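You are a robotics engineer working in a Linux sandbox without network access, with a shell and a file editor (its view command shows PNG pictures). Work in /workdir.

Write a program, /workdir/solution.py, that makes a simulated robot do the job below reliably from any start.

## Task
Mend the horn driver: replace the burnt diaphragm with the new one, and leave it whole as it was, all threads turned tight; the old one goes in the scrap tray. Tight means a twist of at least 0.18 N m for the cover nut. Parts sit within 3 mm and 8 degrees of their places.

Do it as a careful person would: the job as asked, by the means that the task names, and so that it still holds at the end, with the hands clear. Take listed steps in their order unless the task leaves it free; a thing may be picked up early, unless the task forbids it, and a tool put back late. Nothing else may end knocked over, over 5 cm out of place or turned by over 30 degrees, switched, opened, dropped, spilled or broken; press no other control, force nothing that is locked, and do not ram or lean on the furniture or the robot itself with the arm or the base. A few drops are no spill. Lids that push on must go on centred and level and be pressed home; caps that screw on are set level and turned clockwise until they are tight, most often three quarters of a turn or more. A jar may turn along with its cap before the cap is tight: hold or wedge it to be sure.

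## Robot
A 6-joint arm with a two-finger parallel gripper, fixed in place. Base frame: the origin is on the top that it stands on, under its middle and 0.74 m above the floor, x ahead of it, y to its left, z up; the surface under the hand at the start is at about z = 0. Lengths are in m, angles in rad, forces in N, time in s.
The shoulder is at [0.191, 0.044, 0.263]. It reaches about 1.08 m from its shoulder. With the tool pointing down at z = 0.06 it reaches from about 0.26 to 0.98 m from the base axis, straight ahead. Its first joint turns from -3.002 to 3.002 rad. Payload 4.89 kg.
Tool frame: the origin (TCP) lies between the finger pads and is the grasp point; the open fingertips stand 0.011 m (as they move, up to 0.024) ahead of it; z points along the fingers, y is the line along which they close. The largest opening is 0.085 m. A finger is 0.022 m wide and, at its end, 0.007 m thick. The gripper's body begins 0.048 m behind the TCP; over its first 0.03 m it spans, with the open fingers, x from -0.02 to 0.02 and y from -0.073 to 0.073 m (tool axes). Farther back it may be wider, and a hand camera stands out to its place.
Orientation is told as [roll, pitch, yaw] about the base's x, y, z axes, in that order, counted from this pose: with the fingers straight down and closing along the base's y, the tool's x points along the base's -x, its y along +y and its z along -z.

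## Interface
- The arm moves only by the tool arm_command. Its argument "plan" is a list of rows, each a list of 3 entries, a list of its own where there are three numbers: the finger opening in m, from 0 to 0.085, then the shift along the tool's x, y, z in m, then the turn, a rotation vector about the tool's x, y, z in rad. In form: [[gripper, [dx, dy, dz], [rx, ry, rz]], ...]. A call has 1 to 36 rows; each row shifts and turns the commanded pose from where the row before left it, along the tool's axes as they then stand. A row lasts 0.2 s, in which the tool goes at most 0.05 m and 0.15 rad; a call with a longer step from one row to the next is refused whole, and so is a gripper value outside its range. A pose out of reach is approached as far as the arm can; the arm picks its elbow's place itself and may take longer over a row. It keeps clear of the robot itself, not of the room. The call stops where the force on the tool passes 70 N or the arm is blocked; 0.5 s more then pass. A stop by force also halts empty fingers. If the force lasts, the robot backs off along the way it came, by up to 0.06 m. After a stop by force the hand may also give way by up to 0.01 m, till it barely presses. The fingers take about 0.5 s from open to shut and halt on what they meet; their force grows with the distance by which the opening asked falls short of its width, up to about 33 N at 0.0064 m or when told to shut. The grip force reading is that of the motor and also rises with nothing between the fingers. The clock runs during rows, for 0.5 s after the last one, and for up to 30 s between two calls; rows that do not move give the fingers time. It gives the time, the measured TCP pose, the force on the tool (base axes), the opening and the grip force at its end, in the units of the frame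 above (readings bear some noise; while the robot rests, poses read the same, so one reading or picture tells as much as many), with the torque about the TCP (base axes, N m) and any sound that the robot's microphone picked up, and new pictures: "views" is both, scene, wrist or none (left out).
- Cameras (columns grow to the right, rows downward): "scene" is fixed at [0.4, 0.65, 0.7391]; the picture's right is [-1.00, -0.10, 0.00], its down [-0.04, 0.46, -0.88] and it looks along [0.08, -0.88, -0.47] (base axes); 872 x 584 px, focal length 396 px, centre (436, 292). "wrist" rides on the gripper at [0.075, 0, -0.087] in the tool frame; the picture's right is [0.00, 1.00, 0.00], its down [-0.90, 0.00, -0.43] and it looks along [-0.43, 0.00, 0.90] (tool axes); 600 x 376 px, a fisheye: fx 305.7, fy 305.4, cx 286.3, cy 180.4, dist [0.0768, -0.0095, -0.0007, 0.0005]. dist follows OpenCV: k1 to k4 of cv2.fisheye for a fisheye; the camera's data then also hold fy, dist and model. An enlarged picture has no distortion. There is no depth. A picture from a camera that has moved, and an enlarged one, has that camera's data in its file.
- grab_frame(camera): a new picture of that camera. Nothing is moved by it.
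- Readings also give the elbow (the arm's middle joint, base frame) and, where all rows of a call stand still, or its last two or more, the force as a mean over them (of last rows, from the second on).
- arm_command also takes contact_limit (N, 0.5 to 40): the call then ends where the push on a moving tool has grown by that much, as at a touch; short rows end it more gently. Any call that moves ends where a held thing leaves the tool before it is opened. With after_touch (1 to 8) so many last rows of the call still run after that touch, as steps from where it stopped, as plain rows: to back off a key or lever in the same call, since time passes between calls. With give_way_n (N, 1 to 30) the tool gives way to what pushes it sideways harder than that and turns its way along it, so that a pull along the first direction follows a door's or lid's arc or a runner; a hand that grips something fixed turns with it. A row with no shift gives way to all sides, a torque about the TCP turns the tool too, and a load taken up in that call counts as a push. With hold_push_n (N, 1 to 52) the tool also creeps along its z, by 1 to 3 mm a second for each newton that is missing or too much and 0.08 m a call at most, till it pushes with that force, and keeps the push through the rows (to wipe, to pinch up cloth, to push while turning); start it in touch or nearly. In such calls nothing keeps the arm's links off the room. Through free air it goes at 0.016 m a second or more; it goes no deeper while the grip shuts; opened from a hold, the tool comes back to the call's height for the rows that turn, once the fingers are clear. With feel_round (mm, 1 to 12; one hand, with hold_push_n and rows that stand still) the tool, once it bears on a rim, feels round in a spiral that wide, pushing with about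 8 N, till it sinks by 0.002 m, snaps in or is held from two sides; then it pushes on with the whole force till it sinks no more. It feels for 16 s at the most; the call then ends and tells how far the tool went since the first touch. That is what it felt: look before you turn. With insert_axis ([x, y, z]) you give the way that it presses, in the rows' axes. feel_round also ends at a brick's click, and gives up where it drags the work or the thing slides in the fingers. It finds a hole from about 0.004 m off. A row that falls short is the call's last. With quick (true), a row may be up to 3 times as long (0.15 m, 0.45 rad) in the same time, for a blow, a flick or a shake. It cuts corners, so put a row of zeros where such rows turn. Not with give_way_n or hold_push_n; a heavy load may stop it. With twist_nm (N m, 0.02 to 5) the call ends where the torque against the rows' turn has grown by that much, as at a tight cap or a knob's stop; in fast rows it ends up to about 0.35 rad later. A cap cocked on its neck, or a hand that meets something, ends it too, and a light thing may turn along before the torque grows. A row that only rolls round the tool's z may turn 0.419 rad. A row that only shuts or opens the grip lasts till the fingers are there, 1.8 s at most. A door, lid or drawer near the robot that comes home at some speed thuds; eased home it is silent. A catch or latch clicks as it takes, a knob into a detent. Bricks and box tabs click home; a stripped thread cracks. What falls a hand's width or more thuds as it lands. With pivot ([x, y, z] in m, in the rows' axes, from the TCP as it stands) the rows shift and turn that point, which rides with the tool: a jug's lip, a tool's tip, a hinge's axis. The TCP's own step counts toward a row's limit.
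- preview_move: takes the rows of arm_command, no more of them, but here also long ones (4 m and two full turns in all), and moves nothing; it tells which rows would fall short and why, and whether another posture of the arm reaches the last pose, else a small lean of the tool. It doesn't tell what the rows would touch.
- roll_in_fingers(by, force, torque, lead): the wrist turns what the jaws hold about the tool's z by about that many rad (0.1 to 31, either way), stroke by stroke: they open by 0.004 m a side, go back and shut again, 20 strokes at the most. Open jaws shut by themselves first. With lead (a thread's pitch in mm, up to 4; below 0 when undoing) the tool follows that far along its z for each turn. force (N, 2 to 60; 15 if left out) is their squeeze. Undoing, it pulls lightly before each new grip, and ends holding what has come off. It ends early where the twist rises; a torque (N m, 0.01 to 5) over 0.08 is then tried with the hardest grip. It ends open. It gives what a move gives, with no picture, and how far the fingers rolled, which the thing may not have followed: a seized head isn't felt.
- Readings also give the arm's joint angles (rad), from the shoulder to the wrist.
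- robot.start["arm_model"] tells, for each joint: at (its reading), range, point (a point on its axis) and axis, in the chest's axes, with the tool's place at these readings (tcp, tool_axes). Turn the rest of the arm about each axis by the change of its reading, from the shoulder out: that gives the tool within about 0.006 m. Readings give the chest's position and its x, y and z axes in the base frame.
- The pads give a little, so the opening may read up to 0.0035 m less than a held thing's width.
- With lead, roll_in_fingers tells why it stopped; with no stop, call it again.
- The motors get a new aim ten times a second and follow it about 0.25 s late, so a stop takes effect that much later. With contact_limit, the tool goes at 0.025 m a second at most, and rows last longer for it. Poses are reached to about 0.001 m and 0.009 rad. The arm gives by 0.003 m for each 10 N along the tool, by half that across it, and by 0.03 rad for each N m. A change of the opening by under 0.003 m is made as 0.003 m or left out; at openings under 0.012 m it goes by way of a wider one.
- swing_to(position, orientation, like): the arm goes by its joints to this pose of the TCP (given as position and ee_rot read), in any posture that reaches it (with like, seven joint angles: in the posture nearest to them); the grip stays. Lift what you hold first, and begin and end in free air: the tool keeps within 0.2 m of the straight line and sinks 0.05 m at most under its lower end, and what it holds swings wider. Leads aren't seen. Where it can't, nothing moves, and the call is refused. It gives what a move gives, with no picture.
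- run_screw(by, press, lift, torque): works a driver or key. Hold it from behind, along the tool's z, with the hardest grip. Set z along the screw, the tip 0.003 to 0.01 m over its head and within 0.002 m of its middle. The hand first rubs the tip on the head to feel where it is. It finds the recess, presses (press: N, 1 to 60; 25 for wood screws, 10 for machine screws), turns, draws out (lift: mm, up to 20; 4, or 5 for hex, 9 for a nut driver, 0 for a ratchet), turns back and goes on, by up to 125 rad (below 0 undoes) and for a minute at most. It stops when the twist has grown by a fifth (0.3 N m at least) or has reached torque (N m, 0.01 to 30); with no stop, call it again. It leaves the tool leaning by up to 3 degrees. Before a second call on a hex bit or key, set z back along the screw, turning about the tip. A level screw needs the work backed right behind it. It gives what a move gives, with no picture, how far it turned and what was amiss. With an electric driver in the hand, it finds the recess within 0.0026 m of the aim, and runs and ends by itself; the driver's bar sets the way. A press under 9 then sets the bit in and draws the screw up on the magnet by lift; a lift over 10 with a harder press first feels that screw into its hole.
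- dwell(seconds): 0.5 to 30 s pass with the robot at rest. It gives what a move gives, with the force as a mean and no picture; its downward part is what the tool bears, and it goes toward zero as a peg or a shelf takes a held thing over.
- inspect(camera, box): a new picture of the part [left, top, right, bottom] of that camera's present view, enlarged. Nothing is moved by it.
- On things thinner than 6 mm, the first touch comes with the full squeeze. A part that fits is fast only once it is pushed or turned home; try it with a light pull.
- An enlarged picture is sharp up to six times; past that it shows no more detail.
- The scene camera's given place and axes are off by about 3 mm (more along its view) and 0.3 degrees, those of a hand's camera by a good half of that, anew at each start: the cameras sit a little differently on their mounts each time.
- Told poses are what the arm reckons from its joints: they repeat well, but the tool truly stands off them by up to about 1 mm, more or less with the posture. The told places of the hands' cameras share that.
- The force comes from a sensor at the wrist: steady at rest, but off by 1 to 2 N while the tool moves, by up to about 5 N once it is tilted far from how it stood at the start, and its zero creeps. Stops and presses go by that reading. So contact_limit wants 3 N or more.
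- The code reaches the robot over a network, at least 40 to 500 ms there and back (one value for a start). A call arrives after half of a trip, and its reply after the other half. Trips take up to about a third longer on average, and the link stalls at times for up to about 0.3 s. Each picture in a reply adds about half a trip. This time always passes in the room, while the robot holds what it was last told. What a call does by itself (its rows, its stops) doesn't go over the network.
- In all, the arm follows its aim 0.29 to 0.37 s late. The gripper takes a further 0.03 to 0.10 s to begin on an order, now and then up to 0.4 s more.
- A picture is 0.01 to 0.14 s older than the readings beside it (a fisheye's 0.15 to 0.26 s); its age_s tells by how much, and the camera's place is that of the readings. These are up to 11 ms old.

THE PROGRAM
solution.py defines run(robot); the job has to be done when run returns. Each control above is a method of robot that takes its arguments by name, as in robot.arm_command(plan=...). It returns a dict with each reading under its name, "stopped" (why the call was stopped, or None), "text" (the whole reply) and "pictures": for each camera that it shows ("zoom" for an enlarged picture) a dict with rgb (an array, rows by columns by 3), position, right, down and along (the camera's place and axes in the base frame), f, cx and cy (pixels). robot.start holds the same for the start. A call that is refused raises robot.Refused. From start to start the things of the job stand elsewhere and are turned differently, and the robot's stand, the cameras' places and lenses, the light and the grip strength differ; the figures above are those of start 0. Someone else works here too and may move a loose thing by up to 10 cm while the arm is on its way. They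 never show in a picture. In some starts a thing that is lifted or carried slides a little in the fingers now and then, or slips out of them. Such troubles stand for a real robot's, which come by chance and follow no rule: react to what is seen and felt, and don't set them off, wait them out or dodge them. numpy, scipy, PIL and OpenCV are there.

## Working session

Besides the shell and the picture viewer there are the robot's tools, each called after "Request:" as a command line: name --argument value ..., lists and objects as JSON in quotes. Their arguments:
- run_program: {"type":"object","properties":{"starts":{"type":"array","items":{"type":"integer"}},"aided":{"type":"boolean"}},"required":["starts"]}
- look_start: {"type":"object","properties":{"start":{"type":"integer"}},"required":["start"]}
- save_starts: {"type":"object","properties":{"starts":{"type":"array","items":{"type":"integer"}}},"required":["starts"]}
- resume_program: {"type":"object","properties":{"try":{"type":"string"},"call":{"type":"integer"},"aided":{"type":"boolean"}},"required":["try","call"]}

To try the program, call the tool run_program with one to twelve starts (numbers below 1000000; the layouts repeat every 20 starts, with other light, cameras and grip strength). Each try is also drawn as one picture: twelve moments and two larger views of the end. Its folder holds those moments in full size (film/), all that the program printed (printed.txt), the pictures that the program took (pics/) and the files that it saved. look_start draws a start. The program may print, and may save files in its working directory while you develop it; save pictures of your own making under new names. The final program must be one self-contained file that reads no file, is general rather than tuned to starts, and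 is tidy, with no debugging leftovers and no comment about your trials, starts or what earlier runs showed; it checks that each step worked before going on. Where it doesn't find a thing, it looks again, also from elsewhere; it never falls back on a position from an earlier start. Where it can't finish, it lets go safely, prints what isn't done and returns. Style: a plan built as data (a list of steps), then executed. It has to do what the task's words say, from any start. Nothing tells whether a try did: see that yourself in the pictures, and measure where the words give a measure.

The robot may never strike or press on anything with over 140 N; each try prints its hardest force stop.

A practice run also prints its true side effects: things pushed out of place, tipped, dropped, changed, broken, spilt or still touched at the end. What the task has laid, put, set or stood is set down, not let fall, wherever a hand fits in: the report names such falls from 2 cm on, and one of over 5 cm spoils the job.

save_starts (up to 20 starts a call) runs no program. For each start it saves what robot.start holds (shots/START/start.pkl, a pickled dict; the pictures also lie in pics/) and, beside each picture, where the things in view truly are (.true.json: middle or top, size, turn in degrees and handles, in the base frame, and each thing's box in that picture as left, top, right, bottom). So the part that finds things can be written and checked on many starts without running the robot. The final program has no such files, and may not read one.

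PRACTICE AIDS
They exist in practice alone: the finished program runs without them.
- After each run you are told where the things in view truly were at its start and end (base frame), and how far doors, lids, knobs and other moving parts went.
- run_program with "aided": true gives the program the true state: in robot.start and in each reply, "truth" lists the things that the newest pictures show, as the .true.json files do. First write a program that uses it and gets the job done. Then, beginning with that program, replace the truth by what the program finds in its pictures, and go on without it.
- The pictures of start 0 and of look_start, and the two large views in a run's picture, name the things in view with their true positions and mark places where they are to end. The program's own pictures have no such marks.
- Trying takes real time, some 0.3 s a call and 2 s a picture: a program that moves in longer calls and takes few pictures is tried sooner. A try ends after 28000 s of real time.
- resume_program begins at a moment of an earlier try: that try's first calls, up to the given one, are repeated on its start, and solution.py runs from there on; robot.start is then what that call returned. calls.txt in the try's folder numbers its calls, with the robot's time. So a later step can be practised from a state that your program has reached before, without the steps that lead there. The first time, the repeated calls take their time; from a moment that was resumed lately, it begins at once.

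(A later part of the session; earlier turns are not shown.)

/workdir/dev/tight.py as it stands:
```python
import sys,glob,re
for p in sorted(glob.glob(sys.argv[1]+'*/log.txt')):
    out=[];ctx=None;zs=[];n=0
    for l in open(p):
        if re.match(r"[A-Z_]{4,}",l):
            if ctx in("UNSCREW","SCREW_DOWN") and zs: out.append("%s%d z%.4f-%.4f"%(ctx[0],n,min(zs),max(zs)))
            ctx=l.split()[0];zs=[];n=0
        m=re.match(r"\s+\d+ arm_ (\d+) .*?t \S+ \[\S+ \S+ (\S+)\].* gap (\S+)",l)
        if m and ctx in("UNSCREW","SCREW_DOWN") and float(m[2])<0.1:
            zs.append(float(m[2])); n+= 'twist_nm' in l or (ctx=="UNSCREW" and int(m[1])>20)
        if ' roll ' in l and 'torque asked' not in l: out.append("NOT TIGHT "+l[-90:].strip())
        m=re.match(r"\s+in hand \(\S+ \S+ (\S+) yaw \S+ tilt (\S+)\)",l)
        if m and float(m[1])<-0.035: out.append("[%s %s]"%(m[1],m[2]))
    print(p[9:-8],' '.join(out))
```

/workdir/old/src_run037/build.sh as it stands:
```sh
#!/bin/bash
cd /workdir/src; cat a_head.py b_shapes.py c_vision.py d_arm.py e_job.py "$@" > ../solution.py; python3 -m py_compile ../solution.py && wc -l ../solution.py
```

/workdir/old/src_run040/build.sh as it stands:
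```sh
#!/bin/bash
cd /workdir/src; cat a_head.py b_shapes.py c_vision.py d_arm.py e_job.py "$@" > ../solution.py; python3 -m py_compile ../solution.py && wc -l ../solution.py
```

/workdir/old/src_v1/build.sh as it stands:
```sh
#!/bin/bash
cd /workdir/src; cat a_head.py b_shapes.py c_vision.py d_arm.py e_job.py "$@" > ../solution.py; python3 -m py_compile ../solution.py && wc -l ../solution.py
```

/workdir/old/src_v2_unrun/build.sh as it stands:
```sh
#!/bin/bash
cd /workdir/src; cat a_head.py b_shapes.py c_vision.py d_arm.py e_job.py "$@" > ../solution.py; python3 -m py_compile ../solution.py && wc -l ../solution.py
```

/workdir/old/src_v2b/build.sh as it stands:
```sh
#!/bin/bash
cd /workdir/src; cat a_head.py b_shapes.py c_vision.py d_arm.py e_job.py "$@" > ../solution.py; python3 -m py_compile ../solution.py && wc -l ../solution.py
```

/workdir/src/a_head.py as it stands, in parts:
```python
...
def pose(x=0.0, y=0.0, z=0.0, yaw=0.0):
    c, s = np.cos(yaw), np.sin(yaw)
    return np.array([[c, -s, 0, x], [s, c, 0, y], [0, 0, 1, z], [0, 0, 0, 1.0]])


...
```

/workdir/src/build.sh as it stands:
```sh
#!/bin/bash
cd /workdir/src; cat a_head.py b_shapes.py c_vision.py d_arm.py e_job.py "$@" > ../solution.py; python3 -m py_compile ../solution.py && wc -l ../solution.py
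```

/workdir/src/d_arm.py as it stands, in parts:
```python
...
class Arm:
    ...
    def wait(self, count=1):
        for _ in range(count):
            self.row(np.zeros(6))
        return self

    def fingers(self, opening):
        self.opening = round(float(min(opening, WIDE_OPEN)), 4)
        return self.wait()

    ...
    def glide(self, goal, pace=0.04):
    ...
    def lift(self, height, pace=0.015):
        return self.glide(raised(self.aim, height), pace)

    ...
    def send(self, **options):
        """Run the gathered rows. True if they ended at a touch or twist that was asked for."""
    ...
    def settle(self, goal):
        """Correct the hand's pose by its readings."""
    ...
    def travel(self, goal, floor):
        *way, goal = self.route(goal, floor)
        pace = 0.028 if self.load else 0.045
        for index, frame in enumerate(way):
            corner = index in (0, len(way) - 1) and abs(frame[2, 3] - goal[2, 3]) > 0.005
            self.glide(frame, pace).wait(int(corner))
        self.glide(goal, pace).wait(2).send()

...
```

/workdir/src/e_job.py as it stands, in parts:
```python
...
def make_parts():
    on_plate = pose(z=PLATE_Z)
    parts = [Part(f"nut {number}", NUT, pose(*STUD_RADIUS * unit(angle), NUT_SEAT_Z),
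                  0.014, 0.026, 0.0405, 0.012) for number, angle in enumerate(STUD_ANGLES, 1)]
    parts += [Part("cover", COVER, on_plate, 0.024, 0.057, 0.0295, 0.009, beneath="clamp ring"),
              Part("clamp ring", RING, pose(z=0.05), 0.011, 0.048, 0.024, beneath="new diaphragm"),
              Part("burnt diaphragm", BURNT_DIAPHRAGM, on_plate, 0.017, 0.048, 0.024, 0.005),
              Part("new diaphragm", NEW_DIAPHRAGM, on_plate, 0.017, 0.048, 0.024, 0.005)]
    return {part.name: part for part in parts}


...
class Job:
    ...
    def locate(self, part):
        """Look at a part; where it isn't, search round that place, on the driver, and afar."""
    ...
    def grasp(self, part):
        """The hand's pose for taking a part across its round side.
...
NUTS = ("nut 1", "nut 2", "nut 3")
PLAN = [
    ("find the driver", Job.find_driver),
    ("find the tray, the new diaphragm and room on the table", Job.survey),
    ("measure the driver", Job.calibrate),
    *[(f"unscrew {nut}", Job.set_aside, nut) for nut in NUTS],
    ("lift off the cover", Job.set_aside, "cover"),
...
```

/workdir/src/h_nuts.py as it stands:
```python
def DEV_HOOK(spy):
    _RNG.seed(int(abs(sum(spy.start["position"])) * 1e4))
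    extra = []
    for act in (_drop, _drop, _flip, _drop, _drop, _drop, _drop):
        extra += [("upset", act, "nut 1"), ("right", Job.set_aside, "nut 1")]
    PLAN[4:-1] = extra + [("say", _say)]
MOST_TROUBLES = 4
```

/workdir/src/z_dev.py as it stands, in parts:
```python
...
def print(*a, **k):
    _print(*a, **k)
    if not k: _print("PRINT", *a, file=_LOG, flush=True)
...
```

Request:
run_program --starts '[959364,2001,2012,2017]'

```text
start 959364: the program ran to its end; ended at 873 s after 384 calls; force stops 0; side effects: none; picture: runs/046_start959364/film.png
truly, at the start (base frame, m): new diaphragm middle [0.211, -0.817, 0.009], turned 117.0 degrees; driver cover middle [0.25, -0.6, 0.052], turned -90.0 degrees; cover nut middle [0.282, -0.6, 0.06], turned -90.0 degrees; cover nut middle [0.219, -0.564, 0.06], turned -90.0 degrees; cover nut middle [0.219, -0.636, 0.06], turned -90.0 degrees; scrap top [0.182, -0.413, 0.004], turned -76.0 degrees
truly, at the end (base frame, m): driver cover middle [0.25, -0.599, 0.052], turned -90.0 degrees; cover nut middle [0.282, -0.599, 0.06], turned 16.0 degrees; cover nut middle [0.219, -0.562, 0.06], turned 25.0 degrees; cover nut middle [0.219, -0.635, 0.06], turned 26.0 degrees; burnt diaphragm middle [0.181, -0.413, 0.013], turned -90.0 degrees; scrap top [0.182, -0.413, 0.004], turned -76.0 degrees; driver magnet middle [0.24, -0.599, 0.028], turned -90.0 degrees; scrap tray middle [0.182, -0.413, 0.015], turned -76.0 degrees; driver leaflet middle [0.54, -0.645, 0.133], turned -70.0 degrees
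The driver is mended and the burnt diaphragm is in the scrap tray.

start 2001: the program ran to its end; ended at 909 s after 390 calls; force stops 0; side effects: none; picture: runs/046_start2001/film.png
truly, at the start (base frame, m): new diaphragm middle [0.594, -0.266, 0.009], turned 87.0 degrees; driver cover middle [0.6, -0.15, 0.052], turned -180.0 degrees; cover nut middle [0.6, -0.182, 0.06], turned -180.0 degrees; cover nut middle [0.636, -0.119, 0.06], turned -180.0 degrees; cover nut middle [0.564, -0.119, 0.06], turned -180.0 degrees; scrap top [0.929, -0.178, 0.004], turned 153.0 degrees; driver magnet middle [0.6, -0.14, 0.028], turned 180.0 degrees
truly, at the end (base frame, m): driver cover middle [0.6, -0.15, 0.052], turned -180.0 degrees; cover nut middle [0.6, -0.182, 0.06], turned 157.0 degrees; cover nut middle [0.636, -0.118, 0.06], turned 148.0 degrees; cover nut middle [0.563, -0.119, 0.06], turned 146.0 degrees; burnt diaphragm middle [0.93, -0.177, 0.013], turned -180.0 degrees; scrap top [0.929, -0.178, 0.004], turned 153.0 degrees; driver magnet middle [0.599, -0.14, 0.028], turned -180.0 degrees; driver leaflet middle [0.534, -0.452, 0.133], turned 170.0 degrees; scrap tray middle [0.929, -0.178, 0.015], turned 153.0 degrees
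The driver is mended and the burnt diaphragm is in the scrap tray.

start 2012: the program ran to its end; ended at 1121 s after 400 calls; force stops 0; side effects: none; picture: runs/046_start2012/film.png
truly, at the start (base frame, m): new diaphragm middle [0.283, -0.644, 0.009], turned 121.0 degrees; driver cover middle [0.248, -0.53, 0.052], turned 135.0 degrees; cover nut middle [0.225, -0.553, 0.06], turned 135.0 degrees; cover nut middle [0.295, -0.534, 0.06], turned 135.0 degrees; cover nut middle [0.244, -0.483, 0.06], turned 135.0 degrees; scrap top [0.485, -0.754, 0.004], turned 135.0 degrees
truly, at the end (base frame, m): driver cover middle [0.247, -0.53, 0.052], turned 135.0 degrees; cover nut middle [0.224, -0.552, 0.06], turned 116.0 degrees; cover nut middle [0.295, -0.533, 0.06], turned 101.0 degrees; cover nut middle [0.243, -0.482, 0.06], turned 124.0 degrees; burnt diaphragm middle [0.486, -0.754, 0.013], turned 135.0 degrees; scrap top [0.485, -0.754, 0.004], turned 135.0 degrees; driver magnet middle [0.254, -0.522, 0.028], turned 135.0 degrees; driver leaflet middle [-0.041, -0.673, 0.133], turned 149.0 degrees; scrap tray middle [0.485, -0.754, 0.015], turned 135.0 degrees
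The driver is mended and the burnt diaphragm is in the scrap tray.

start 2017: the program ran to its end; ended at 975 s after 388 calls; force stops 0; side effects: none; picture: runs/046_start2017/film.png
truly, at the start (base frame, m): new diaphragm middle [0.309, -0.699, 0.009], turned 1.0 degrees; driver cover middle [0.25, -0.55, 0.052], turned -90.0 degrees; cover nut middle [0.282, -0.55, 0.06], turned -90.0 degrees; cover nut middle [0.219, -0.514, 0.06], turned -90.0 degrees; cover nut middle [0.219, -0.586, 0.06], turned -90.0 degrees; scrap top [0.284, -0.207, 0.004], turned -114.0 degrees; driver magnet middle [0.24, -0.55, 0.028], turned -90.0 degrees; scrap tray middle [0.284, -0.207, 0.015], turned -114.0 degrees; driver leaflet middle [0.54, -0.653, 0.133], turned -85.0 degrees
truly, at the end (base frame, m): driver cover middle [0.25, -0.548, 0.052], turned -89.0 degrees; cover nut middle [0.282, -0.548, 0.06], turned 29.0 degrees; cover nut middle [0.219, -0.512, 0.06], turned 28.0 degrees; cover nut middle [0.22, -0.585, 0.06], turned 33.0 degrees; burnt diaphragm middle [0.284, -0.206, 0.013], turned -90.0 degrees; scrap top [0.284, -0.207, 0.004], turned -114.0 degrees; driver magnet middle [0.24, -0.548, 0.028], turned -90.0 degrees; driver leaflet middle [0.54, -0.653, 0.133], turned -85.0 degrees; scrap tray middle [0.284, -0.207, 0.015], turned -114.0 degrees
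The driver is mended and the burnt diaphragm is in the scrap tray.
```

```bash
cd /workdir; python3 dev/tight.py runs/046
```

```text
start2001 U7 z0.0912-0.0933 [-0.0409 0.3] U7 z0.0910-0.0928 [-0.0408 0.6] U7 z0.0913-0.0937 [-0.0417 0.6] [-0.0402 0.5] S7 z0.0896-0.0914 [-0.0400 0.5] S7 z0.0898-0.0915 [-0.0406 0.3] S7 z0.0898-0.0912
start2012 U7 z0.0912-0.0927 [-0.0409 0.3] U7 z0.0913-0.0932 [-0.0416 0.2] U7 z0.0913-0.0930 [-0.0415 0.1] [-0.0402 0.2] S7 z0.0896-0.0914 [-0.0408 0.2] S7 z0.0900-0.0912 [-0.0394 0.4] S7 z0.0892-0.0916
start2017 U7 z0.0914-0.0932 [-0.0421 1.4] U7 z0.0912-0.0930 [-0.0422 1.7] U7 z0.0914-0.0930 [-0.0425 1.6] [-0.0408 0.3] S6 z0.0898-0.0914 [-0.0399 0.3] S6 z0.0895-0.0915 [-0.0406 0.2] S6 z0.0897-0.0916
start959364 U7 z0.0913-0.0934 [-0.0427 1.7] U7 z0.0909-0.0933 [-0.0421 1.5] U7 z0.0913-0.0930 [-0.0427 1.7] [-0.0400 0.5] S6 z0.0895-0.0918 [-0.0401 0.6] S6 z0.0897-0.0914 [-0.0401 0.3] S6 z0.0896-0.0913
```

```bash
cd /workdir; sed -i 's/0.014, 0.026, 0.0405, 0.012)/0.014, 0.026, 0.0412, 0.012)/' src/e_job.py; src/build.sh z_dev.py h_nutlib.py h_nuts.py
```

```text
1641 ../solution.py
```

Request:
run_program --starts '[3004,3005,3010,3012,3013,3018]'

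```text
start 3004: the program ran to its end; ended at 1083 s after 545 calls; force stops 0; side effects: none; picture: runs/047_start3004/film.png
truly, at the start (base frame, m): new diaphragm middle [0.211, -0.817, 0.009], turned 117.0 degrees; driver cover middle [0.25, -0.6, 0.052], turned -90.0 degrees; cover nut middle [0.282, -0.6, 0.06], turned -90.0 degrees; cover nut middle [0.219, -0.564, 0.06], turned -90.0 degrees; cover nut middle [0.219, -0.636, 0.06], turned -90.0 degrees; scrap top [0.182, -0.413, 0.004], turned -76.0 degrees; driver magnet middle [0.24, -0.6, 0.028], turned -90.0 degrees; scrap tray middle [0.182, -0.413, 0.015], turned -76.0 degrees
truly, at the end (base frame, m): new diaphragm middle [0.211, -0.817, 0.009], turned 117.0 degrees; driver cover middle [0.25, -0.6, 0.052], turned -90.0 degrees; cover nut middle [0.109, -0.54, 0.016], turned 80.0 degrees; cover nut middle [0.219, -0.564, 0.06], turned -90.0 degrees; cover nut middle [0.219, -0.636, 0.06], turned -90.0 degrees; scrap top [0.179, -0.413, 0.004], turned -77.0 degrees; driver magnet middle [0.24, -0.6, 0.028], turned -90.0 degrees; scrap tray middle [0.179, -0.413, 0.015], turned -77.0 degrees
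unscrew nut 1: the part left the fingers
right: the part left the fingers
right: the part left the fingers
q5 range [1.005, 2.084]
The driver is mended and the burnt diaphragm is in the scrap tray.

start 3005: the program ran to its end; ended at 781 s after 378 calls; force stops 0; side effects: none; picture: runs/047_start3005/film.png
truly, at the start (base frame, m): new diaphragm middle [0.519, -0.372, 0.009], turned -63.0 degrees; driver cover middle [0.6, -0.25, 0.052], turned -180.0 degrees; cover nut middle [0.6, -0.282, 0.06], turned -180.0 degrees; cover nut middle [0.636, -0.219, 0.06], turned -180.0 degrees; cover nut middle [0.564, -0.219, 0.06], turned -180.0 degrees; scrap top [0.921, -0.203, 0.004], turned 166.0 degrees; driver magnet middle [0.6, -0.24, 0.028], turned 180.0 degrees; driver leaflet middle [0.656, -0.552, 0.133], turned -180.0 degrees
truly, at the end (base frame, m): new diaphragm middle [0.519, -0.372, 0.009], turned -63.0 degrees; driver cover middle [0.6, -0.25, 0.052], turned 180.0 degrees; cover nut middle [0.602, -0.1, 0.016], turned 170.0 degrees; cover nut middle [0.636, -0.219, 0.06], turned 180.0 degrees; cover nut middle [0.564, -0.219, 0.06], turned 180.0 degrees; scrap top [0.921, -0.203, 0.004], turned 166.0 degrees; driver magnet middle [0.6, -0.24, 0.028], turned 180.0 degrees; scrap tray middle [0.921, -0.203, 0.015], turned 166.0 degrees
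q5 range [1.094, 2.173]
The driver is mended and the burnt diaphragm is in the scrap tray.

start 3010: the program ran to its end; ended at 821 s after 437 calls; force stops 0; side effects: none; picture: runs/047_start3010/film.png
truly, at the start (base frame, m): new diaphragm middle [0.222, -0.576, 0.009], turned 73.0 degrees; driver cover middle [0.25, -0.45, 0.052], turned -90.0 degrees; cover nut middle [0.282, -0.45, 0.06], turned -90.0 degrees; cover nut middle [0.219, -0.414, 0.06], turned -90.0 degrees; cover nut middle [0.219, -0.486, 0.06], turned -90.0 degrees; scrap top [0.304, -0.26, 0.004], turned -70.0 degrees; scrap tray middle [0.304, -0.26, 0.015], turned -70.0 degrees; driver leaflet middle [0.582, -0.39, 0.133], turned -84.0 degrees; parts bin middle [0.61, 0.11, 0.063], turned -86.0 degrees; driver magnet middle [0.24, -0.45, 0.028], turned -90.0 degrees
truly, at the end (base frame, m): new diaphragm middle [0.222, -0.576, 0.009], turned 73.0 degrees; driver cover middle [0.25, -0.45, 0.052], turned -90.0 degrees; cover nut middle [0.11, -0.498, 0.016], turned 70.0 degrees; cover nut middle [0.219, -0.414, 0.06], turned -90.0 degrees; cover nut middle [0.219, -0.486, 0.06], turned -90.0 degrees; scrap top [0.307, -0.259, 0.004], turned -69.0 degrees; driver magnet middle [0.24, -0.45, 0.028], turned -90.0 degrees; scrap tray middle [0.307, -0.259, 0.015], turned -69.0 degrees
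right: the fingers met something on the way to the nut 1
q5 range [1.028, 2.175]
The driver is mended and the burnt diaphragm is in the scrap tray.

start 3012: the program ran to its end; ended at 1036 s after 467 calls; force stops 0; side effects: none; picture: runs/047_start3012/film.png
truly, at the start (base frame, m): new diaphragm middle [0.283, -0.644, 0.009], turned 121.0 degrees; driver cover middle [0.248, -0.53, 0.052], turned 135.0 degrees; cover nut middle [0.225, -0.553, 0.06], turned 135.0 degrees; cover nut middle [0.295, -0.534, 0.06], turned 135.0 degrees; cover nut middle [0.244, -0.483, 0.06], turned 135.0 degrees; scrap top [0.485, -0.754, 0.004], turned 135.0 degrees; driver magnet middle [0.255, -0.523, 0.028], turned 135.0 degrees
truly, at the end (base frame, m): new diaphragm middle [0.283, -0.644, 0.009], turned 121.0 degrees; driver cover middle [0.247, -0.53, 0.052], turned 135.0 degrees; cover nut middle [0.34, -0.421, 0.016], turned 158.0 degrees; cover nut middle [0.295, -0.534, 0.06], turned 135.0 degrees; cover nut middle [0.244, -0.483, 0.06], turned 135.0 degrees; scrap top [0.485, -0.754, 0.004], turned 135.0 degrees; driver magnet middle [0.254, -0.523, 0.028], turned 135.0 degrees; scrap tray middle [0.485, -0.754, 0.015], turned 135.0 degrees
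q5 range [1.033, 2.222]
The driver is mended and the burnt diaphragm is in the scrap tray.

start 3013: the program ran to its end; ended at 1284 s after 562 calls; force stops 0; side effects: none; picture: runs/047_start3013/film.png
truly, at the start (base frame, m): new diaphragm middle [0.333, -0.3, 0.009], turned 27.0 degrees; driver cover middle [0.495, -0.141, 0.052], turned -45.0 degrees; cover nut middle [0.518, -0.119, 0.06], turned -45.0 degrees; cover nut middle [0.447, -0.137, 0.06], turned -45.0 degrees; cover nut middle [0.499, -0.189, 0.06], turned -45.0 degrees; scrap top [0.318, 0.114, 0.004], turned -8.0 degrees; driver magnet middle [0.488, -0.148, 0.028], turned -45.0 degrees
truly, at the end (base frame, m): new diaphragm middle [0.327, -0.306, 0.009], turned 30.0 degrees; driver cover middle [0.495, -0.141, 0.052], turned -45.0 degrees; cover nut middle [0.561, -0.259, 0.016], turned 142.0 degrees; cover nut middle [0.447, -0.137, 0.06], turned -45.0 degrees; cover nut middle [0.499, -0.189, 0.06], turned -45.0 degrees; scrap top [0.318, 0.114, 0.004], turned -8.0 degrees; driver magnet middle [0.488, -0.148, 0.028], turned -45.0 degrees
upset: the part left the fingers
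upset: a pose is out of reach
right: the part left the fingers
q5 range [0.96, 2.168]
The driver is mended and the burnt diaphragm is in the scrap tray.

start 3018: the program ran to its end; ended at 942 s after 489 calls; force stops 0; side effects: none; picture: runs/047_start3018/film.png
truly, at the start (base frame, m): new diaphragm middle [0.191, -0.313, 0.009], turned -85.0 degrees; driver cover middle [0.2, -0.5, 0.052], turned -90.0 degrees; cover nut middle [0.232, -0.5, 0.06], turned -90.0 degrees; cover nut middle [0.169, -0.464, 0.06], turned -90.0 degrees; cover nut middle [0.169, -0.536, 0.06], turned -90.0 degrees; scrap top [0.368, -0.293, 0.004], turned -76.0 degrees; driver magnet middle [0.19, -0.5, 0.028], turned -90.0 degrees
truly, at the end (base frame, m): new diaphragm middle [0.191, -0.313, 0.009], turned -85.0 degrees; driver cover middle [0.2, -0.5, 0.052], turned -90.0 degrees; cover nut middle [0.091, -0.588, 0.016], turned 68.0 degrees; cover nut middle [0.169, -0.464, 0.06], turned -90.0 degrees; cover nut middle [0.169, -0.536, 0.06], turned -90.0 degrees; scrap top [0.368, -0.293, 0.004], turned -76.0 degrees; driver magnet middle [0.19, -0.5, 0.028], turned -90.0 degrees; driver leaflet middle [0.49, -0.634, 0.133], turned -99.0 degrees
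right: the part left the fingers
q5 range [1.056, 2.11]
The driver is mended and the burnt diaphragm is in the scrap tray.
```

```bash
cd /workdir; for r in 3004 3013 3018; do echo == $r; python3 - $r <<'E'
import sys,re
L=open('runs/047_start%s/log.txt'%sys.argv[1]).read().split('\n')
for i,l in enumerate(L):
    if l.startswith('PRINT') and ('left the' in l or 'out of reach' in l):
        j=max(k for k in range(i) if L[k].startswith('PICK'))
        last=[x for x in L[:j] if '-> True' in x][-1]
        print(last.strip())
        for x in L[j:i+1]:
            if 'arm_' in x and ('contact_limit\': 10' in x or 'stopped' in x or ' arm_ 3 ' in x) or x.startswith('PRINT'): print('   ',re.sub(r"Tz \S+ |q6 \S+ |t \d+\.\d ","",x.strip())[:165])
E
done; python3 - <<'E'
import glob,re,collections
for runs in (('034','035','036','032','033'),('047',)):
    c=collections.Counter()
    for p in [p for r in runs for p in glob.glob('runs/%s*/log.txt'%r)]:
        last=None; kind=None
        for l in open(p):
            m=re.match(r"\s+-> True .* tilt (\S+)\)",l)
            if m: last=float(m[1])
            if l.startswith('PICK nut'): kind='upright' if last<10 else 'fallen'; c[kind]+=1
            if 'held thing left' in l and kind: c[kind+' slip']+=1
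    print(runs,dict(c))
E
```

```text
== 3004
-> True (0.2813 -0.6003 0.0448 yaw -179.9 tilt 0.0)
    34 arm_ 3  [0.2814, -0.5998, 0.0916] [0.003, 0.0, 0.0] F [0.04, 0.31, 0.8] gap 0.026 q6 -1.428
    42 arm_ 3  [0.282, -0.6003, 0.092] [-0.002, -0.002, 1.546] F [0.97, 0.24, -0.41] gap 0.0252 q6 -2.976
    44 arm_ 7 {'contact_limit': 10} [0.2817, -0.5999, 0.1185] [-0.002, -0.002, 1.548] F [0.3, -0.2, -1.2] gap 0.0252 q6 -2.976
    46 arm_ 14  [0.2712, -0.7145, 0.1142] [0.0, -0.003, 1.087] F [0.4, 1.5, 0.5] gap 0.0 stopped in row 9: the held thing left the tool; the commanded pose is now the me
    PRINT unscrew nut 1: the part left the fingers
-> True (0.1978 -0.5221 0.0133 yaw -75.1 tilt 88.8)
    172 arm_ 3  [0.1633, -0.5314, 0.0294] [0.005, -0.698, 0.26] F [-0.41, -0.76, -1.62] gap 0.0252 q6 -2.278
    173 arm_ 8 {'contact_limit': 10} [0.1638, -0.5311, 0.0533] [0.005, -0.696, 0.26] F [0.4, -0.8, -3.3] gap 0.0252 q6 -2.276
    175 arm_ 29  [0.1614, -0.5329, 0.1369] [-0.002, 0.0, 0.208] F [0.6, 0.3, -0.6] gap 0.0143 stopped in row 7: the held thing left the tool; the commanded pose is now t
    PRINT right: the part left the fingers
-> True (0.0795 -0.4844 0.0096 yaw 20.1 tilt 79.8)
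    235 arm_ 3  [0.0891, -0.5201, 0.0267] [0.003, -0.867, 1.84] F [-0.6, 0.34, -0.51] gap 0.0252 q6 2.911
    236 arm_ 7 {'contact_limit': 10} [0.0891, -0.5199, 0.0507] [0.003, -0.867, 1.84] F [-0.5, 0.8, -1.6] gap 0.0252 q6 2.911
    242 arm_ 36  [0.0896, -0.5203, 0.0883] [0.0, -0.106, 1.843] F [0.0, -0.2, -0.5] gap 0.0135 stopped in row 7: the held thing left the tool; the commanded pose is now 
    PRINT right: the part left the fingers
== 3013
-> True (0.6019 -0.2193 0.0000 yaw 80.6 tilt 0.0)
    199 arm_ 3  [0.6003, -0.2322, 0.0359] [0.0, -0.873, 1.409] F [0.87, 0.88, 0.07] gap 0.0261 q6 -2.515
    200 arm_ 8 {'contact_limit': 10} [0.6002, -0.2315, 0.0595] [0.0, -0.873, 1.409] F [0.7, 1.1, -1.4] gap 0.0261 q6 -2.515
    204 arm_ 33  [0.5768, -0.2559, 0.0808] [0.0, 0.0, 0.176] F [0.1, 0.1, -0.1] gap 0.0145 stopped in row 19: the held thing left the tool; the commanded pose is now the
    PRINT upset: the part left the fingers
-> True (0.5994 -0.2209 0.0000 yaw -71.3 tilt 0.0)
    285 arm_ 3  [0.5995, -0.221, 0.0418] [0.005, 0.004, 1.901] F [-0.29, -0.21, 0.63] gap 0.0261 q6 -2.519
    286 arm_ 7 {'contact_limit': 10} [0.5994, -0.2209, 0.0653] [0.005, 0.004, 1.901] F [0.1, -0.3, -1.1] gap 0.0261 q6 -2.519
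    PRINT upset: a pose is out of reach
-> True (0.3853 -0.2975 0.0081 yaw 44.7 tilt 81.3)
    331 arm_ 3  [0.3702, -0.272, 0.0334] [-0.525, -0.124, -0.599] F [-0.41, -0.49, 0.09] gap 0.0255 q6 -0.188
    332 arm_ 8 {'contact_limit': 10} [0.3711, -0.2724, 0.0574] [-0.525, -0.124, -0.599] F [0.1, -0.7, -1.1] gap 0.0255 q6 -0.188
    335 arm_ 15 {'contact_limit': 4} [0.4168, -0.2654, 0.0492] [0.007, 1.251, -0.591] F [1.7, 1.3, 0.3] gap 0.0145 stopped in row 7: the held thing left the tool; the co
    PRINT right: the part left the fingers
== 3018
-> True (0.0718 -0.4563 0.0094 yaw 38.8 tilt 81.4)
    304 arm_ 3  [0.056, -0.4374, 0.03] [0.005, -0.005, 2.26] F [-0.91, -0.5, 0.92] gap 0.0248 q6 2.135
    305 arm_ 8 {'contact_limit': 10} [0.0562, -0.4377, 0.0536] [0.005, -0.005, 2.26] F [-0.6, -0.7, -0.9] gap 0.0144 stopped in row 8: the held thing left the tool; the 
    PRINT right: the part left the fingers
('034', '035', '036', '032', '033') {'upright': 141, 'fallen': 158, 'fallen slip': 8, 'upright slip': 6}
('047',) {'upright': 51, 'fallen': 63, 'upright slip': 2, 'fallen slip': 4}
```

```bash
cd /workdir; src/build.sh; awk 'length>100' solution.py | wc -l; cp solution.py old/solution_run048.py; md5sum solution.py; diff old/solution_run040.py solution.py
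```

```text
1516 ../solution.py
0
3f91060249f761f7333ec0ddba0f7eb0  solution.py
821c821
<                   0.014, 0.026, 0.0455, 0.012) for number, angle in enumerate(STUD_ANGLES, 1)]
---
>                   0.014, 0.026, 0.0412, 0.012) for number, angle in enumerate(STUD_ANGLES, 1)]
1091c1091,1092
<         frame, tip, hands, costs = part.frame, finger_reach(part.squeeze), [], []
---
>         frame = part.frame if self.stud_under(part) is None else levelled(part.frame, THREAD_Z)
>         tip, hands, costs = finger_reach(part.squeeze), [], []
1273,1274c1274,1279
<         """Let go of a nut on its stud, roll the wrist to this reading, and grip again."""
<         self.arm.fingers(nut.opening).spin(self.arm.roll - roll).wait().fingers(0)
---
>         """Let go of a nut on its stud, roll the wrist to this reading, and grip again.
> 
>         Each stroke starts at the same height, at which the fingertips pass over the cover.
>         """
>         arm, rise = self.arm, THREAD_Z + nut.grip_z - self.arm.aim[2, 3]
>         arm.fingers(nut.opening).spin(arm.roll - roll, rise).wait().fingers(0)
1315,1316c1320
<             snug = arm.spin(-STROKE, -STROKE / (2 * PI) * PITCH).wait().send(twist_nm=0.15)
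<             if snug or arm.hand[2, 3] < NUT_SEAT_Z + nut.grip_z - 0.0005:
---
>             if arm.spin(-STROKE, -STROKE / (2 * PI) * PITCH).wait().send(twist_nm=0.15):
1486c1490
< ATTEMPTS = 6
---
> MOST_SLIPS, MOST_TROUBLES = 20, 8
1492c1496,1497
<     for _ in range(ATTEMPTS):
---
>     slipped = []
>     while slipped.count(True) < MOST_SLIPS and slipped.count(False) < MOST_TROUBLES:
1497a1503
>             slipped.append(isinstance(setback, Slipped))
```

Request:
run_program --starts '[584056,167077,174338,3339,7960,275521,283422,218383,219204,380185,412106,261687]'

```text
start 584056: the program ran to its end; ended at 898 s after 385 calls; force stops 0; side effects: none; picture: runs/048_start584056/film.png
truly, at the start (base frame, m): new diaphragm middle [0.247, 0.578, 0.009], turned -69.0 degrees; driver cover middle [0.15, 0.6, 0.052], turned -90.0 degrees; cover nut middle [0.182, 0.6, 0.06], turned -90.0 degrees; cover nut middle [0.119, 0.636, 0.06], turned -90.0 degrees; cover nut middle [0.119, 0.564, 0.06], turned -90.0 degrees; scrap top [0.106, 0.826, 0.004], turned -125.0 degrees; driver magnet middle [0.14, 0.6, 0.028], turned -90.0 degrees; scrap tray middle [0.106, 0.826, 0.015], turned -125.0 degrees
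truly, at the end (base frame, m): driver cover middle [0.149, 0.6, 0.052], turned -90.0 degrees; cover nut middle [0.181, 0.599, 0.06], turned -125.0 degrees; cover nut middle [0.118, 0.635, 0.06], turned -130.0 degrees; cover nut middle [0.119, 0.563, 0.06], turned -130.0 degrees; burnt diaphragm middle [0.107, 0.828, 0.013], turned -90.0 degrees; scrap top [0.106, 0.827, 0.004], turned -125.0 degrees; driver magnet middle [0.139, 0.599, 0.028], turned -90.0 degrees; driver leaflet middle [0.402, 0.503, 0.133], turned -90.0 degrees; scrap tray middle [0.106, 0.827, 0.015], turned -125.0 degrees
The driver is mended and the burnt diaphragm is in the scrap tray.

start 167077: the program ran to its end; ended at 967 s after 375 calls; force stops 0; side effects: none; picture: runs/048_start167077/film.png
truly, at the start (base frame, m): new diaphragm middle [0.309, -0.699, 0.009], turned 1.0 degrees; driver cover middle [0.25, -0.55, 0.052], turned -90.0 degrees; cover nut middle [0.282, -0.55, 0.06], turned -90.0 degrees; cover nut middle [0.219, -0.514, 0.06], turned -90.0 degrees; cover nut middle [0.219, -0.586, 0.06], turned -90.0 degrees; scrap top [0.284, -0.207, 0.004], turned -114.0 degrees; driver magnet middle [0.24, -0.55, 0.028], turned -90.0 degrees; driver leaflet middle [0.54, -0.653, 0.133], turned -85.0 degrees; scrap tray middle [0.284, -0.207, 0.015], turned -114.0 degrees
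truly, at the end (base frame, m): driver cover middle [0.25, -0.549, 0.052], turned -90.0 degrees; cover nut middle [0.282, -0.549, 0.06], turned 27.0 degrees; cover nut middle [0.219, -0.512, 0.06], turned 24.0 degrees; cover nut middle [0.219, -0.585, 0.06], turned 29.0 degrees; burnt diaphragm middle [0.283, -0.207, 0.013], turned -90.0 degrees; scrap top [0.284, -0.207, 0.004], turned -114.0 degrees; driver magnet middle [0.24, -0.549, 0.028], turned -90.0 degrees; driver leaflet middle [0.54, -0.653, 0.133], turned -85.0 degrees; scrap tray middle [0.284, -0.207, 0.015], turned -114.0 degrees
The driver is mended and the burnt diaphragm is in the scrap tray.

start 174338: the program ran to its end; ended at 1002 s after 488 calls; force stops 0; side effects: none; picture: runs/048_start174338/film.png
truly, at the start (base frame, m): new diaphragm middle [0.191, -0.313, 0.009], turned -85.0 degrees; driver cover middle [0.2, -0.5, 0.052], turned -90.0 degrees; cover nut middle [0.232, -0.5, 0.06], turned -90.0 degrees; cover nut middle [0.169, -0.464, 0.06], turned -90.0 degrees; cover nut middle [0.169, -0.536, 0.06], turned -90.0 degrees; scrap top [0.368, -0.293, 0.004], turned -76.0 degrees; driver magnet middle [0.19, -0.5, 0.028], turned -90.0 degrees; driver leaflet middle [0.49, -0.634, 0.133], turned -99.0 degrees; scrap tray middle [0.368, -0.293, 0.015], turned -76.0 degrees
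truly, at the end (base frame, m): driver cover middle [0.2, -0.498, 0.052], turned -90.0 degrees; cover nut middle [0.232, -0.498, 0.06], turned 33.0 degrees; cover nut middle [0.169, -0.461, 0.06], turned 30.0 degrees; cover nut middle [0.169, -0.534, 0.06], turned 31.0 degrees; burnt diaphragm middle [0.367, -0.293, 0.013], turned -90.0 degrees; scrap top [0.368, -0.293, 0.004], turned -76.0 degrees; driver magnet middle [0.19, -0.498, 0.028], turned -90.0 degrees; driver leaflet middle [0.49, -0.634, 0.133], turned -99.0 degrees; scrap tray middle [0.368, -0.293, 0.015], turned -76.0 degrees
The driver is mended and the burnt diaphragm is in the scrap tray.

start 3339: the program ran to its end; ended at 990 s after 420 calls; force stops 0; side effects: none; picture: runs/048_start3339/film.png
truly, at the start (base frame, m): new diaphragm middle [0.129, -0.314, 0.009], turned -108.0 degrees; driver cover middle [0.25, -0.45, 0.052], turned -90.0 degrees; cover nut middle [0.282, -0.45, 0.06], turned -90.0 degrees; cover nut middle [0.219, -0.414, 0.06], turned -90.0 degrees; cover nut middle [0.219, -0.486, 0.06], turned -90.0 degrees; scrap top [0.263, -0.225, 0.004], turned -118.0 degrees; scrap tray middle [0.263, -0.225, 0.015], turned -118.0 degrees; driver leaflet middle [0.497, -0.485, 0.133], turned -99.0 degrees; driver magnet middle [0.24, -0.45, 0.028], turned -90.0 degrees
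truly, at the end (base frame, m): driver cover middle [0.25, -0.449, 0.052], turned -90.0 degrees; cover nut middle [0.282, -0.449, 0.06], turned 23.0 degrees; cover nut middle [0.219, -0.412, 0.06], turned 13.0 degrees; cover nut middle [0.219, -0.485, 0.06], turned 27.0 degrees; burnt diaphragm middle [0.262, -0.224, 0.013], turned -85.0 degrees; scrap top [0.263, -0.225, 0.004], turned -118.0 degrees; driver magnet middle [0.24, -0.449, 0.028], turned -90.0 degrees; driver leaflet middle [0.497, -0.485, 0.133], turned -99.0 degrees; scrap tray middle [0.263, -0.225, 0.015], turned -118.0 degrees
lift off the cover: the part left the fingers
The driver is mended and the burnt diaphragm is in the scrap tray.

start 7960: the program ran to its end; ended at 879 s after 389 calls; force stops 0; side effects: none; picture: runs/048_start7960/film.png
truly, at the start (base frame, m): new diaphragm middle [0.446, -0.188, 0.009], turned -1.0 degrees; driver cover middle [0.389, -0.46, 0.052], turned 135.0 degrees; cover nut middle [0.366, -0.482, 0.06], turned 135.0 degrees; cover nut middle [0.437, -0.463, 0.06], turned 135.0 degrees; cover nut middle [0.385, -0.412, 0.06], turned 135.0 degrees; scrap top [0.62, -0.598, 0.004], turned 171.0 degrees; driver magnet middle [0.396, -0.453, 0.028], turned 135.0 degrees
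truly, at the end (base frame, m): driver cover middle [0.389, -0.458, 0.052], turned 136.0 degrees; cover nut middle [0.366, -0.481, 0.06], turned 108.0 degrees; cover nut middle [0.436, -0.461, 0.06], turned 95.0 degrees; cover nut middle [0.384, -0.41, 0.06], turned 97.0 degrees; burnt diaphragm middle [0.619, -0.597, 0.013], turned 135.0 degrees; scrap top [0.62, -0.598, 0.004], turned 171.0 degrees; driver magnet middle [0.396, -0.451, 0.028], turned 136.0 degrees; driver leaflet middle [0.201, -0.703, 0.133], turned 148.0 degrees; scrap tray middle [0.62, -0.598, 0.015], turned 171.0 degrees
The driver is mended and the burnt diaphragm is in the scrap tray.

start 275521: the program ran to its end; ended at 911 s after 396 calls; force stops 0; side effects: none; picture: runs/048_start275521/film.png
truly, at the start (base frame, m): new diaphragm middle [0.594, -0.266, 0.009], turned 87.0 degrees; driver cover middle [0.6, -0.15, 0.052], turned -180.0 degrees; cover nut middle [0.6, -0.182, 0.06], turned -180.0 degrees; cover nut middle [0.636, -0.119, 0.06], turned -180.0 degrees; cover nut middle [0.564, -0.119, 0.06], turned -180.0 degrees; scrap top [0.929, -0.178, 0.004], turned 153.0 degrees; driver magnet middle [0.6, -0.14, 0.028], turned 180.0 degrees
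truly, at the end (base frame, m): driver cover middle [0.598, -0.15, 0.052], turned -180.0 degrees; cover nut middle [0.599, -0.181, 0.06], turned 155.0 degrees; cover nut middle [0.635, -0.118, 0.06], turned 146.0 degrees; cover nut middle [0.562, -0.118, 0.06], turned 150.0 degrees; burnt diaphragm middle [0.929, -0.178, 0.013], turned 180.0 degrees; scrap top [0.929, -0.178, 0.004], turned 153.0 degrees; driver magnet middle [0.599, -0.139, 0.028], turned -180.0 degrees; driver leaflet middle [0.534, -0.452, 0.133], turned 170.0 degrees; scrap tray middle [0.929, -0.178, 0.015], turned 153.0 degrees
find the tray, the new diaphragm and room on the table: a pose is out of reach
The driver is mended and the burnt diaphragm is in the scrap tray.

start 283422: the program ran to its end; ended at 1163 s after 441 calls; force stops 0; side effects: none; picture: runs/048_start283422/film.png
truly, at the start (base frame, m): new diaphragm middle [0.559, -0.481, 0.009], turned -5.0 degrees; driver cover middle [0.46, -0.389, 0.052], turned 135.0 degrees; cover nut middle [0.437, -0.412, 0.06], turned 135.0 degrees; cover nut middle [0.507, -0.393, 0.06], turned 135.0 degrees; cover nut middle [0.456, -0.341, 0.06], turned 135.0 degrees; scrap top [0.656, -0.672, 0.004], turned 175.0 degrees; driver magnet middle [0.467, -0.382, 0.028], turned 135.0 degrees
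truly, at the end (base frame, m): driver cover middle [0.46, -0.388, 0.052], turned 136.0 degrees; cover nut middle [0.438, -0.411, 0.06], turned 99.0 degrees; cover nut middle [0.507, -0.391, 0.06], turned 156.0 degrees; cover nut middle [0.455, -0.341, 0.06], turned 88.0 degrees; burnt diaphragm middle [0.656, -0.671, 0.013], turned 136.0 degrees; scrap top [0.656, -0.672, 0.004], turned 175.0 degrees; driver magnet middle [0.467, -0.381, 0.028], turned 136.0 degrees; driver leaflet middle [0.293, -0.697, 0.133], turned 139.0 degrees; scrap tray middle [0.656, -0.672, 0.015], turned 175.0 degrees
screw nut 3 on tight: the part left the fingers
The driver is mended and the burnt diaphragm is in the scrap tray.

start 218383: the program ran to its end; ended at 878 s after 396 calls; force stops 0; side effects: none; picture: runs/048_start218383/film.png
truly, at the start (base frame, m): new diaphragm middle [0.31, -0.507, 0.009], turned -95.0 degrees; driver cover middle [0.2, -0.6, 0.052], turned -90.0 degrees; cover nut middle [0.232, -0.6, 0.06], turned -90.0 degrees; cover nut middle [0.169, -0.564, 0.06], turned -90.0 degrees; cover nut middle [0.169, -0.636, 0.06], turned -90.0 degrees; scrap top [0.195, -0.264, 0.004], turned -105.0 degrees
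truly, at the end (base frame, m): driver cover middle [0.2, -0.598, 0.052], turned -90.0 degrees; cover nut middle [0.232, -0.599, 0.06], turned 31.0 degrees; cover nut middle [0.169, -0.562, 0.06], turned 26.0 degrees; cover nut middle [0.169, -0.635, 0.06], turned 28.0 degrees; burnt diaphragm middle [0.194, -0.264, 0.013], turned -90.0 degrees; scrap top [0.195, -0.264, 0.004], turned -105.0 degrees; driver magnet middle [0.19, -0.598, 0.028], turned -90.0 degrees; driver leaflet middle [0.525, -0.669, 0.133], turned -91.0 degrees; scrap tray middle [0.195, -0.264, 0.015], turned -105.0 degrees
The driver is mended and the burnt diaphragm is in the scrap tray.

start 219204: the program ran to its end; ended at 929 s after 393 calls; force stops 0; side effects: none; picture: runs/048_start219204/film.png
truly, at the start (base frame, m): new diaphragm middle [0.212, -0.817, 0.009], turned 117.0 degrees; driver cover middle [0.25, -0.6, 0.052], turned -90.0 degrees; cover nut middle [0.282, -0.6, 0.06], turned -90.0 degrees; cover nut middle [0.219, -0.564, 0.06], turned -90.0 degrees; cover nut middle [0.219, -0.636, 0.06], turned -90.0 degrees; scrap top [0.182, -0.413, 0.004], turned -76.0 degrees; parts bin middle [0.61, -0.04, 0.063], turned -86.0 degrees; scrap tray middle [0.182, -0.413, 0.015], turned -76.0 degrees; driver leaflet middle [0.54, -0.645, 0.133], turned -70.0 degrees
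truly, at the end (base frame, m): driver cover middle [0.25, -0.599, 0.052], turned -91.0 degrees; cover nut middle [0.282, -0.6, 0.06], turned 20.0 degrees; cover nut middle [0.22, -0.563, 0.06], turned 28.0 degrees; cover nut middle [0.219, -0.635, 0.06], turned 29.0 degrees; burnt diaphragm middle [0.182, -0.414, 0.013], turned -90.0 degrees; scrap top [0.182, -0.413, 0.004], turned -76.0 degrees; driver magnet middle [0.24, -0.599, 0.028], turned -91.0 degrees; scrap tray middle [0.182, -0.413, 0.015], turned -76.0 degrees; driver leaflet middle [0.54, -0.645, 0.133], turned -70.0 degrees
The driver is mended and the burnt diaphragm is in the scrap tray.

start 380185: the program ran to its end; ended at 936 s after 379 calls; force stops 0; side effects: none; picture: runs/048_start380185/film.png
truly, at the start (base frame, m): new diaphragm middle [0.519, -0.372, 0.009], turned -63.0 degrees; driver cover middle [0.6, -0.25, 0.052], turned -180.0 degrees; cover nut middle [0.6, -0.282, 0.06], turned -180.0 degrees; cover nut middle [0.636, -0.219, 0.06], turned -180.0 degrees; cover nut middle [0.564, -0.219, 0.06], turned -180.0 degrees; scrap top [0.921, -0.203, 0.004], turned 166.0 degrees
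truly, at the end (base frame, m): driver cover middle [0.599, -0.249, 0.052], turned -180.0 degrees; cover nut middle [0.599, -0.281, 0.06], turned 160.0 degrees; cover nut middle [0.635, -0.218, 0.06], turned 152.0 degrees; cover nut middle [0.563, -0.219, 0.06], turned 161.0 degrees; burnt diaphragm middle [0.921, -0.202, 0.013], turned 180.0 degrees; scrap top [0.921, -0.203, 0.004], turned 166.0 degrees; driver magnet middle [0.599, -0.239, 0.028], turned -180.0 degrees; driver leaflet middle [0.656, -0.552, 0.133], turned -180.0 degrees; scrap tray middle [0.921, -0.203, 0.015], turned 166.0 degrees
The driver is mended and the burnt diaphragm is in the scrap tray.

start 412106: the program ran to its end; ended at 1150 s after 491 calls; force stops 0; side effects: none; picture: runs/048_start412106/film.png
truly, at the start (base frame, m): new diaphragm middle [0.091, -0.754, 0.009], turned 158.0 degrees; driver cover middle [0.25, -0.5, 0.052], turned -90.0 degrees; cover nut middle [0.282, -0.5, 0.06], turned -90.0 degrees; cover nut middle [0.219, -0.464, 0.06], turned -90.0 degrees; cover nut middle [0.219, -0.536, 0.06], turned -90.0 degrees; scrap top [0.188, -0.26, 0.004], turned -68.0 degrees; driver magnet middle [0.24, -0.5, 0.028], turned -90.0 degrees
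truly, at the end (base frame, m): driver cover middle [0.248, -0.5, 0.052], turned -90.0 degrees; cover nut middle [0.28, -0.499, 0.06], turned 15.0 degrees; cover nut middle [0.218, -0.463, 0.06], turned 16.0 degrees; cover nut middle [0.217, -0.535, 0.06], turned -130.0 degrees; burnt diaphragm middle [0.188, -0.261, 0.013], turned -90.0 degrees; scrap top [0.188, -0.26, 0.004], turned -68.0 degrees; driver magnet middle [0.238, -0.499, 0.028], turned -90.0 degrees; scrap tray middle [0.188, -0.26, 0.015], turned -68.0 degrees; driver leaflet middle [0.542, -0.608, 0.133], turned -78.0 degrees
unscrew nut 2: the part left the fingers
unscrew nut 3: the part left the fingers
The driver is mended and the burnt diaphragm is in the scrap tray.

start 261687: the program ran to its end; ended at 1098 s after 469 calls; force stops 0; side effects: none; picture: runs/048_start261687/film.png
truly, at the start (base frame, m): new diaphragm middle [0.182, -0.768, 0.009], turned -65.0 degrees; driver cover middle [0.2, -0.55, 0.052], turned -90.0 degrees; cover nut middle [0.232, -0.55, 0.06], turned -90.0 degrees; cover nut middle [0.169, -0.514, 0.06], turned -90.0 degrees; cover nut middle [0.169, -0.586, 0.06], turned -90.0 degrees; scrap top [0.222, -0.304, 0.004], turned -88.0 degrees; driver magnet middle [0.19, -0.55, 0.028], turned -90.0 degrees; driver leaflet middle [0.529, -0.527, 0.133], turned -84.0 degrees; scrap tray middle [0.222, -0.304, 0.015], turned -88.0 degrees
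truly, at the end (base frame, m): driver cover middle [0.201, -0.549, 0.052], turned -90.0 degrees; cover nut middle [0.232, -0.549, 0.06], turned 28.0 degrees; cover nut middle [0.169, -0.513, 0.06], turned 16.0 degrees; cover nut middle [0.169, -0.585, 0.06], turned 31.0 degrees; burnt diaphragm middle [0.222, -0.305, 0.013], turned -90.0 degrees; scrap top [0.222, -0.304, 0.004], turned -88.0 degrees; driver magnet middle [0.19, -0.549, 0.028], turned -90.0 degrees; scrap tray middle [0.222, -0.304, 0.015], turned -88.0 degrees; driver leaflet middle [0.529, -0.527, 0.133], turned -84.0 degrees
put the cover back: the part left the fingers
screw nut 1 on tight: the nut 1 is not between the fingers
The driver is mended and the burnt diaphragm is in the scrap tray.
```

```bash
cd /workdir; cat > src/h_undo.py <<'E'

def _undo(job, name):
    part, arm = job.parts[name], job.arm
    job.locate(part)
    hand = job.grasp(part); above = hand @ pose(z=0.03)
    arm.fingers(part.opening).travel(above, job.floor); arm.settle(above)
    arm.glide(hand, 0.004).send(contact_limit=6)
    arm.fingers(0).wait(3).send()
    zero, seen = arm.reading["ft_torque"][2], []
    for _ in range(22):
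        arm.rows.append([0, [0, 0, 0], [0, 0, -0.006]]); arm.wait(1).send(); arm.aim = arm.hand
        seen.append(round(arm.reading["ft_torque"][2] - zero, 2))
    print(name, "z %.4f" % part.frame[2, 3], "peak undo twist", max(map(abs, seen)), seen[::2])
    arm.fingers(part.opening).wait().lift(0.03).send()
PLAN[:] = [PLAN[0], PLAN[2]] + [("undo", _undo, n) for n in NUTS] + [PLAN[-1]]
E
src/build.sh h_undo.py; tail -1 runs/048_start283422/calls.txt; tail -1 runs/048_start412106/calls.txt
```

```text
1531 ../solution.py
441 1162.8 s arm_command
491 1149.6 s arm_command
```

Request:
resume_program --try "048_start7960" --call 389

```text
start 7960: the program crashed; ended at 879 s after 0 calls; force stops 0; side effects: none; picture: runs/049_start7960/film.png
truly, at the start (base frame, m): new diaphragm middle [0.446, -0.188, 0.009], turned -1.0 degrees; driver cover middle [0.389, -0.46, 0.052], turned 135.0 degrees; cover nut middle [0.366, -0.482, 0.06], turned 135.0 degrees; cover nut middle [0.437, -0.463, 0.06], turned 135.0 degrees; cover nut middle [0.385, -0.412, 0.06], turned 135.0 degrees; scrap top [0.62, -0.598, 0.004], turned 171.0 degrees; driver magnet middle [0.396, -0.453, 0.028], turned 135.0 degrees
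truly, at the end (base frame, m): driver cover middle [0.389, -0.458, 0.052], turned 136.0 degrees; cover nut middle [0.366, -0.481, 0.06], turned 108.0 degrees; cover nut middle [0.436, -0.461, 0.06], turned 95.0 degrees; cover nut middle [0.384, -0.41, 0.06], turned 97.0 degrees; burnt diaphragm middle [0.619, -0.597, 0.013], turned 135.0 degrees; scrap top [0.62, -0.598, 0.004], turned 171.0 degrees; driver magnet middle [0.396, -0.451, 0.028], turned 136.0 degrees; driver leaflet middle [0.201, -0.703, 0.133], turned 148.0 degrees; scrap tray middle [0.62, -0.598, 0.015], turned 171.0 degrees
Traceback (most recent call last):
  File "solution.py", line 1510, in run
    job = Job(robot)
  File "solution.py", line 863, in __init__
    self.eye, self.map, self.parts = Eye(self.arm), TableMap(), make_parts()
                                     ~~~^^^^^^^^^^
  File "solution.py", line 716, in __init__
    self.first = View(arm.robot.start["pictures"]["wrist"], self.camera).balanced()
                      ~~~~~~~~~~~~~~~~~~~~~~~~~~~^^^^^^^^^
KeyError: 'wrist'
```

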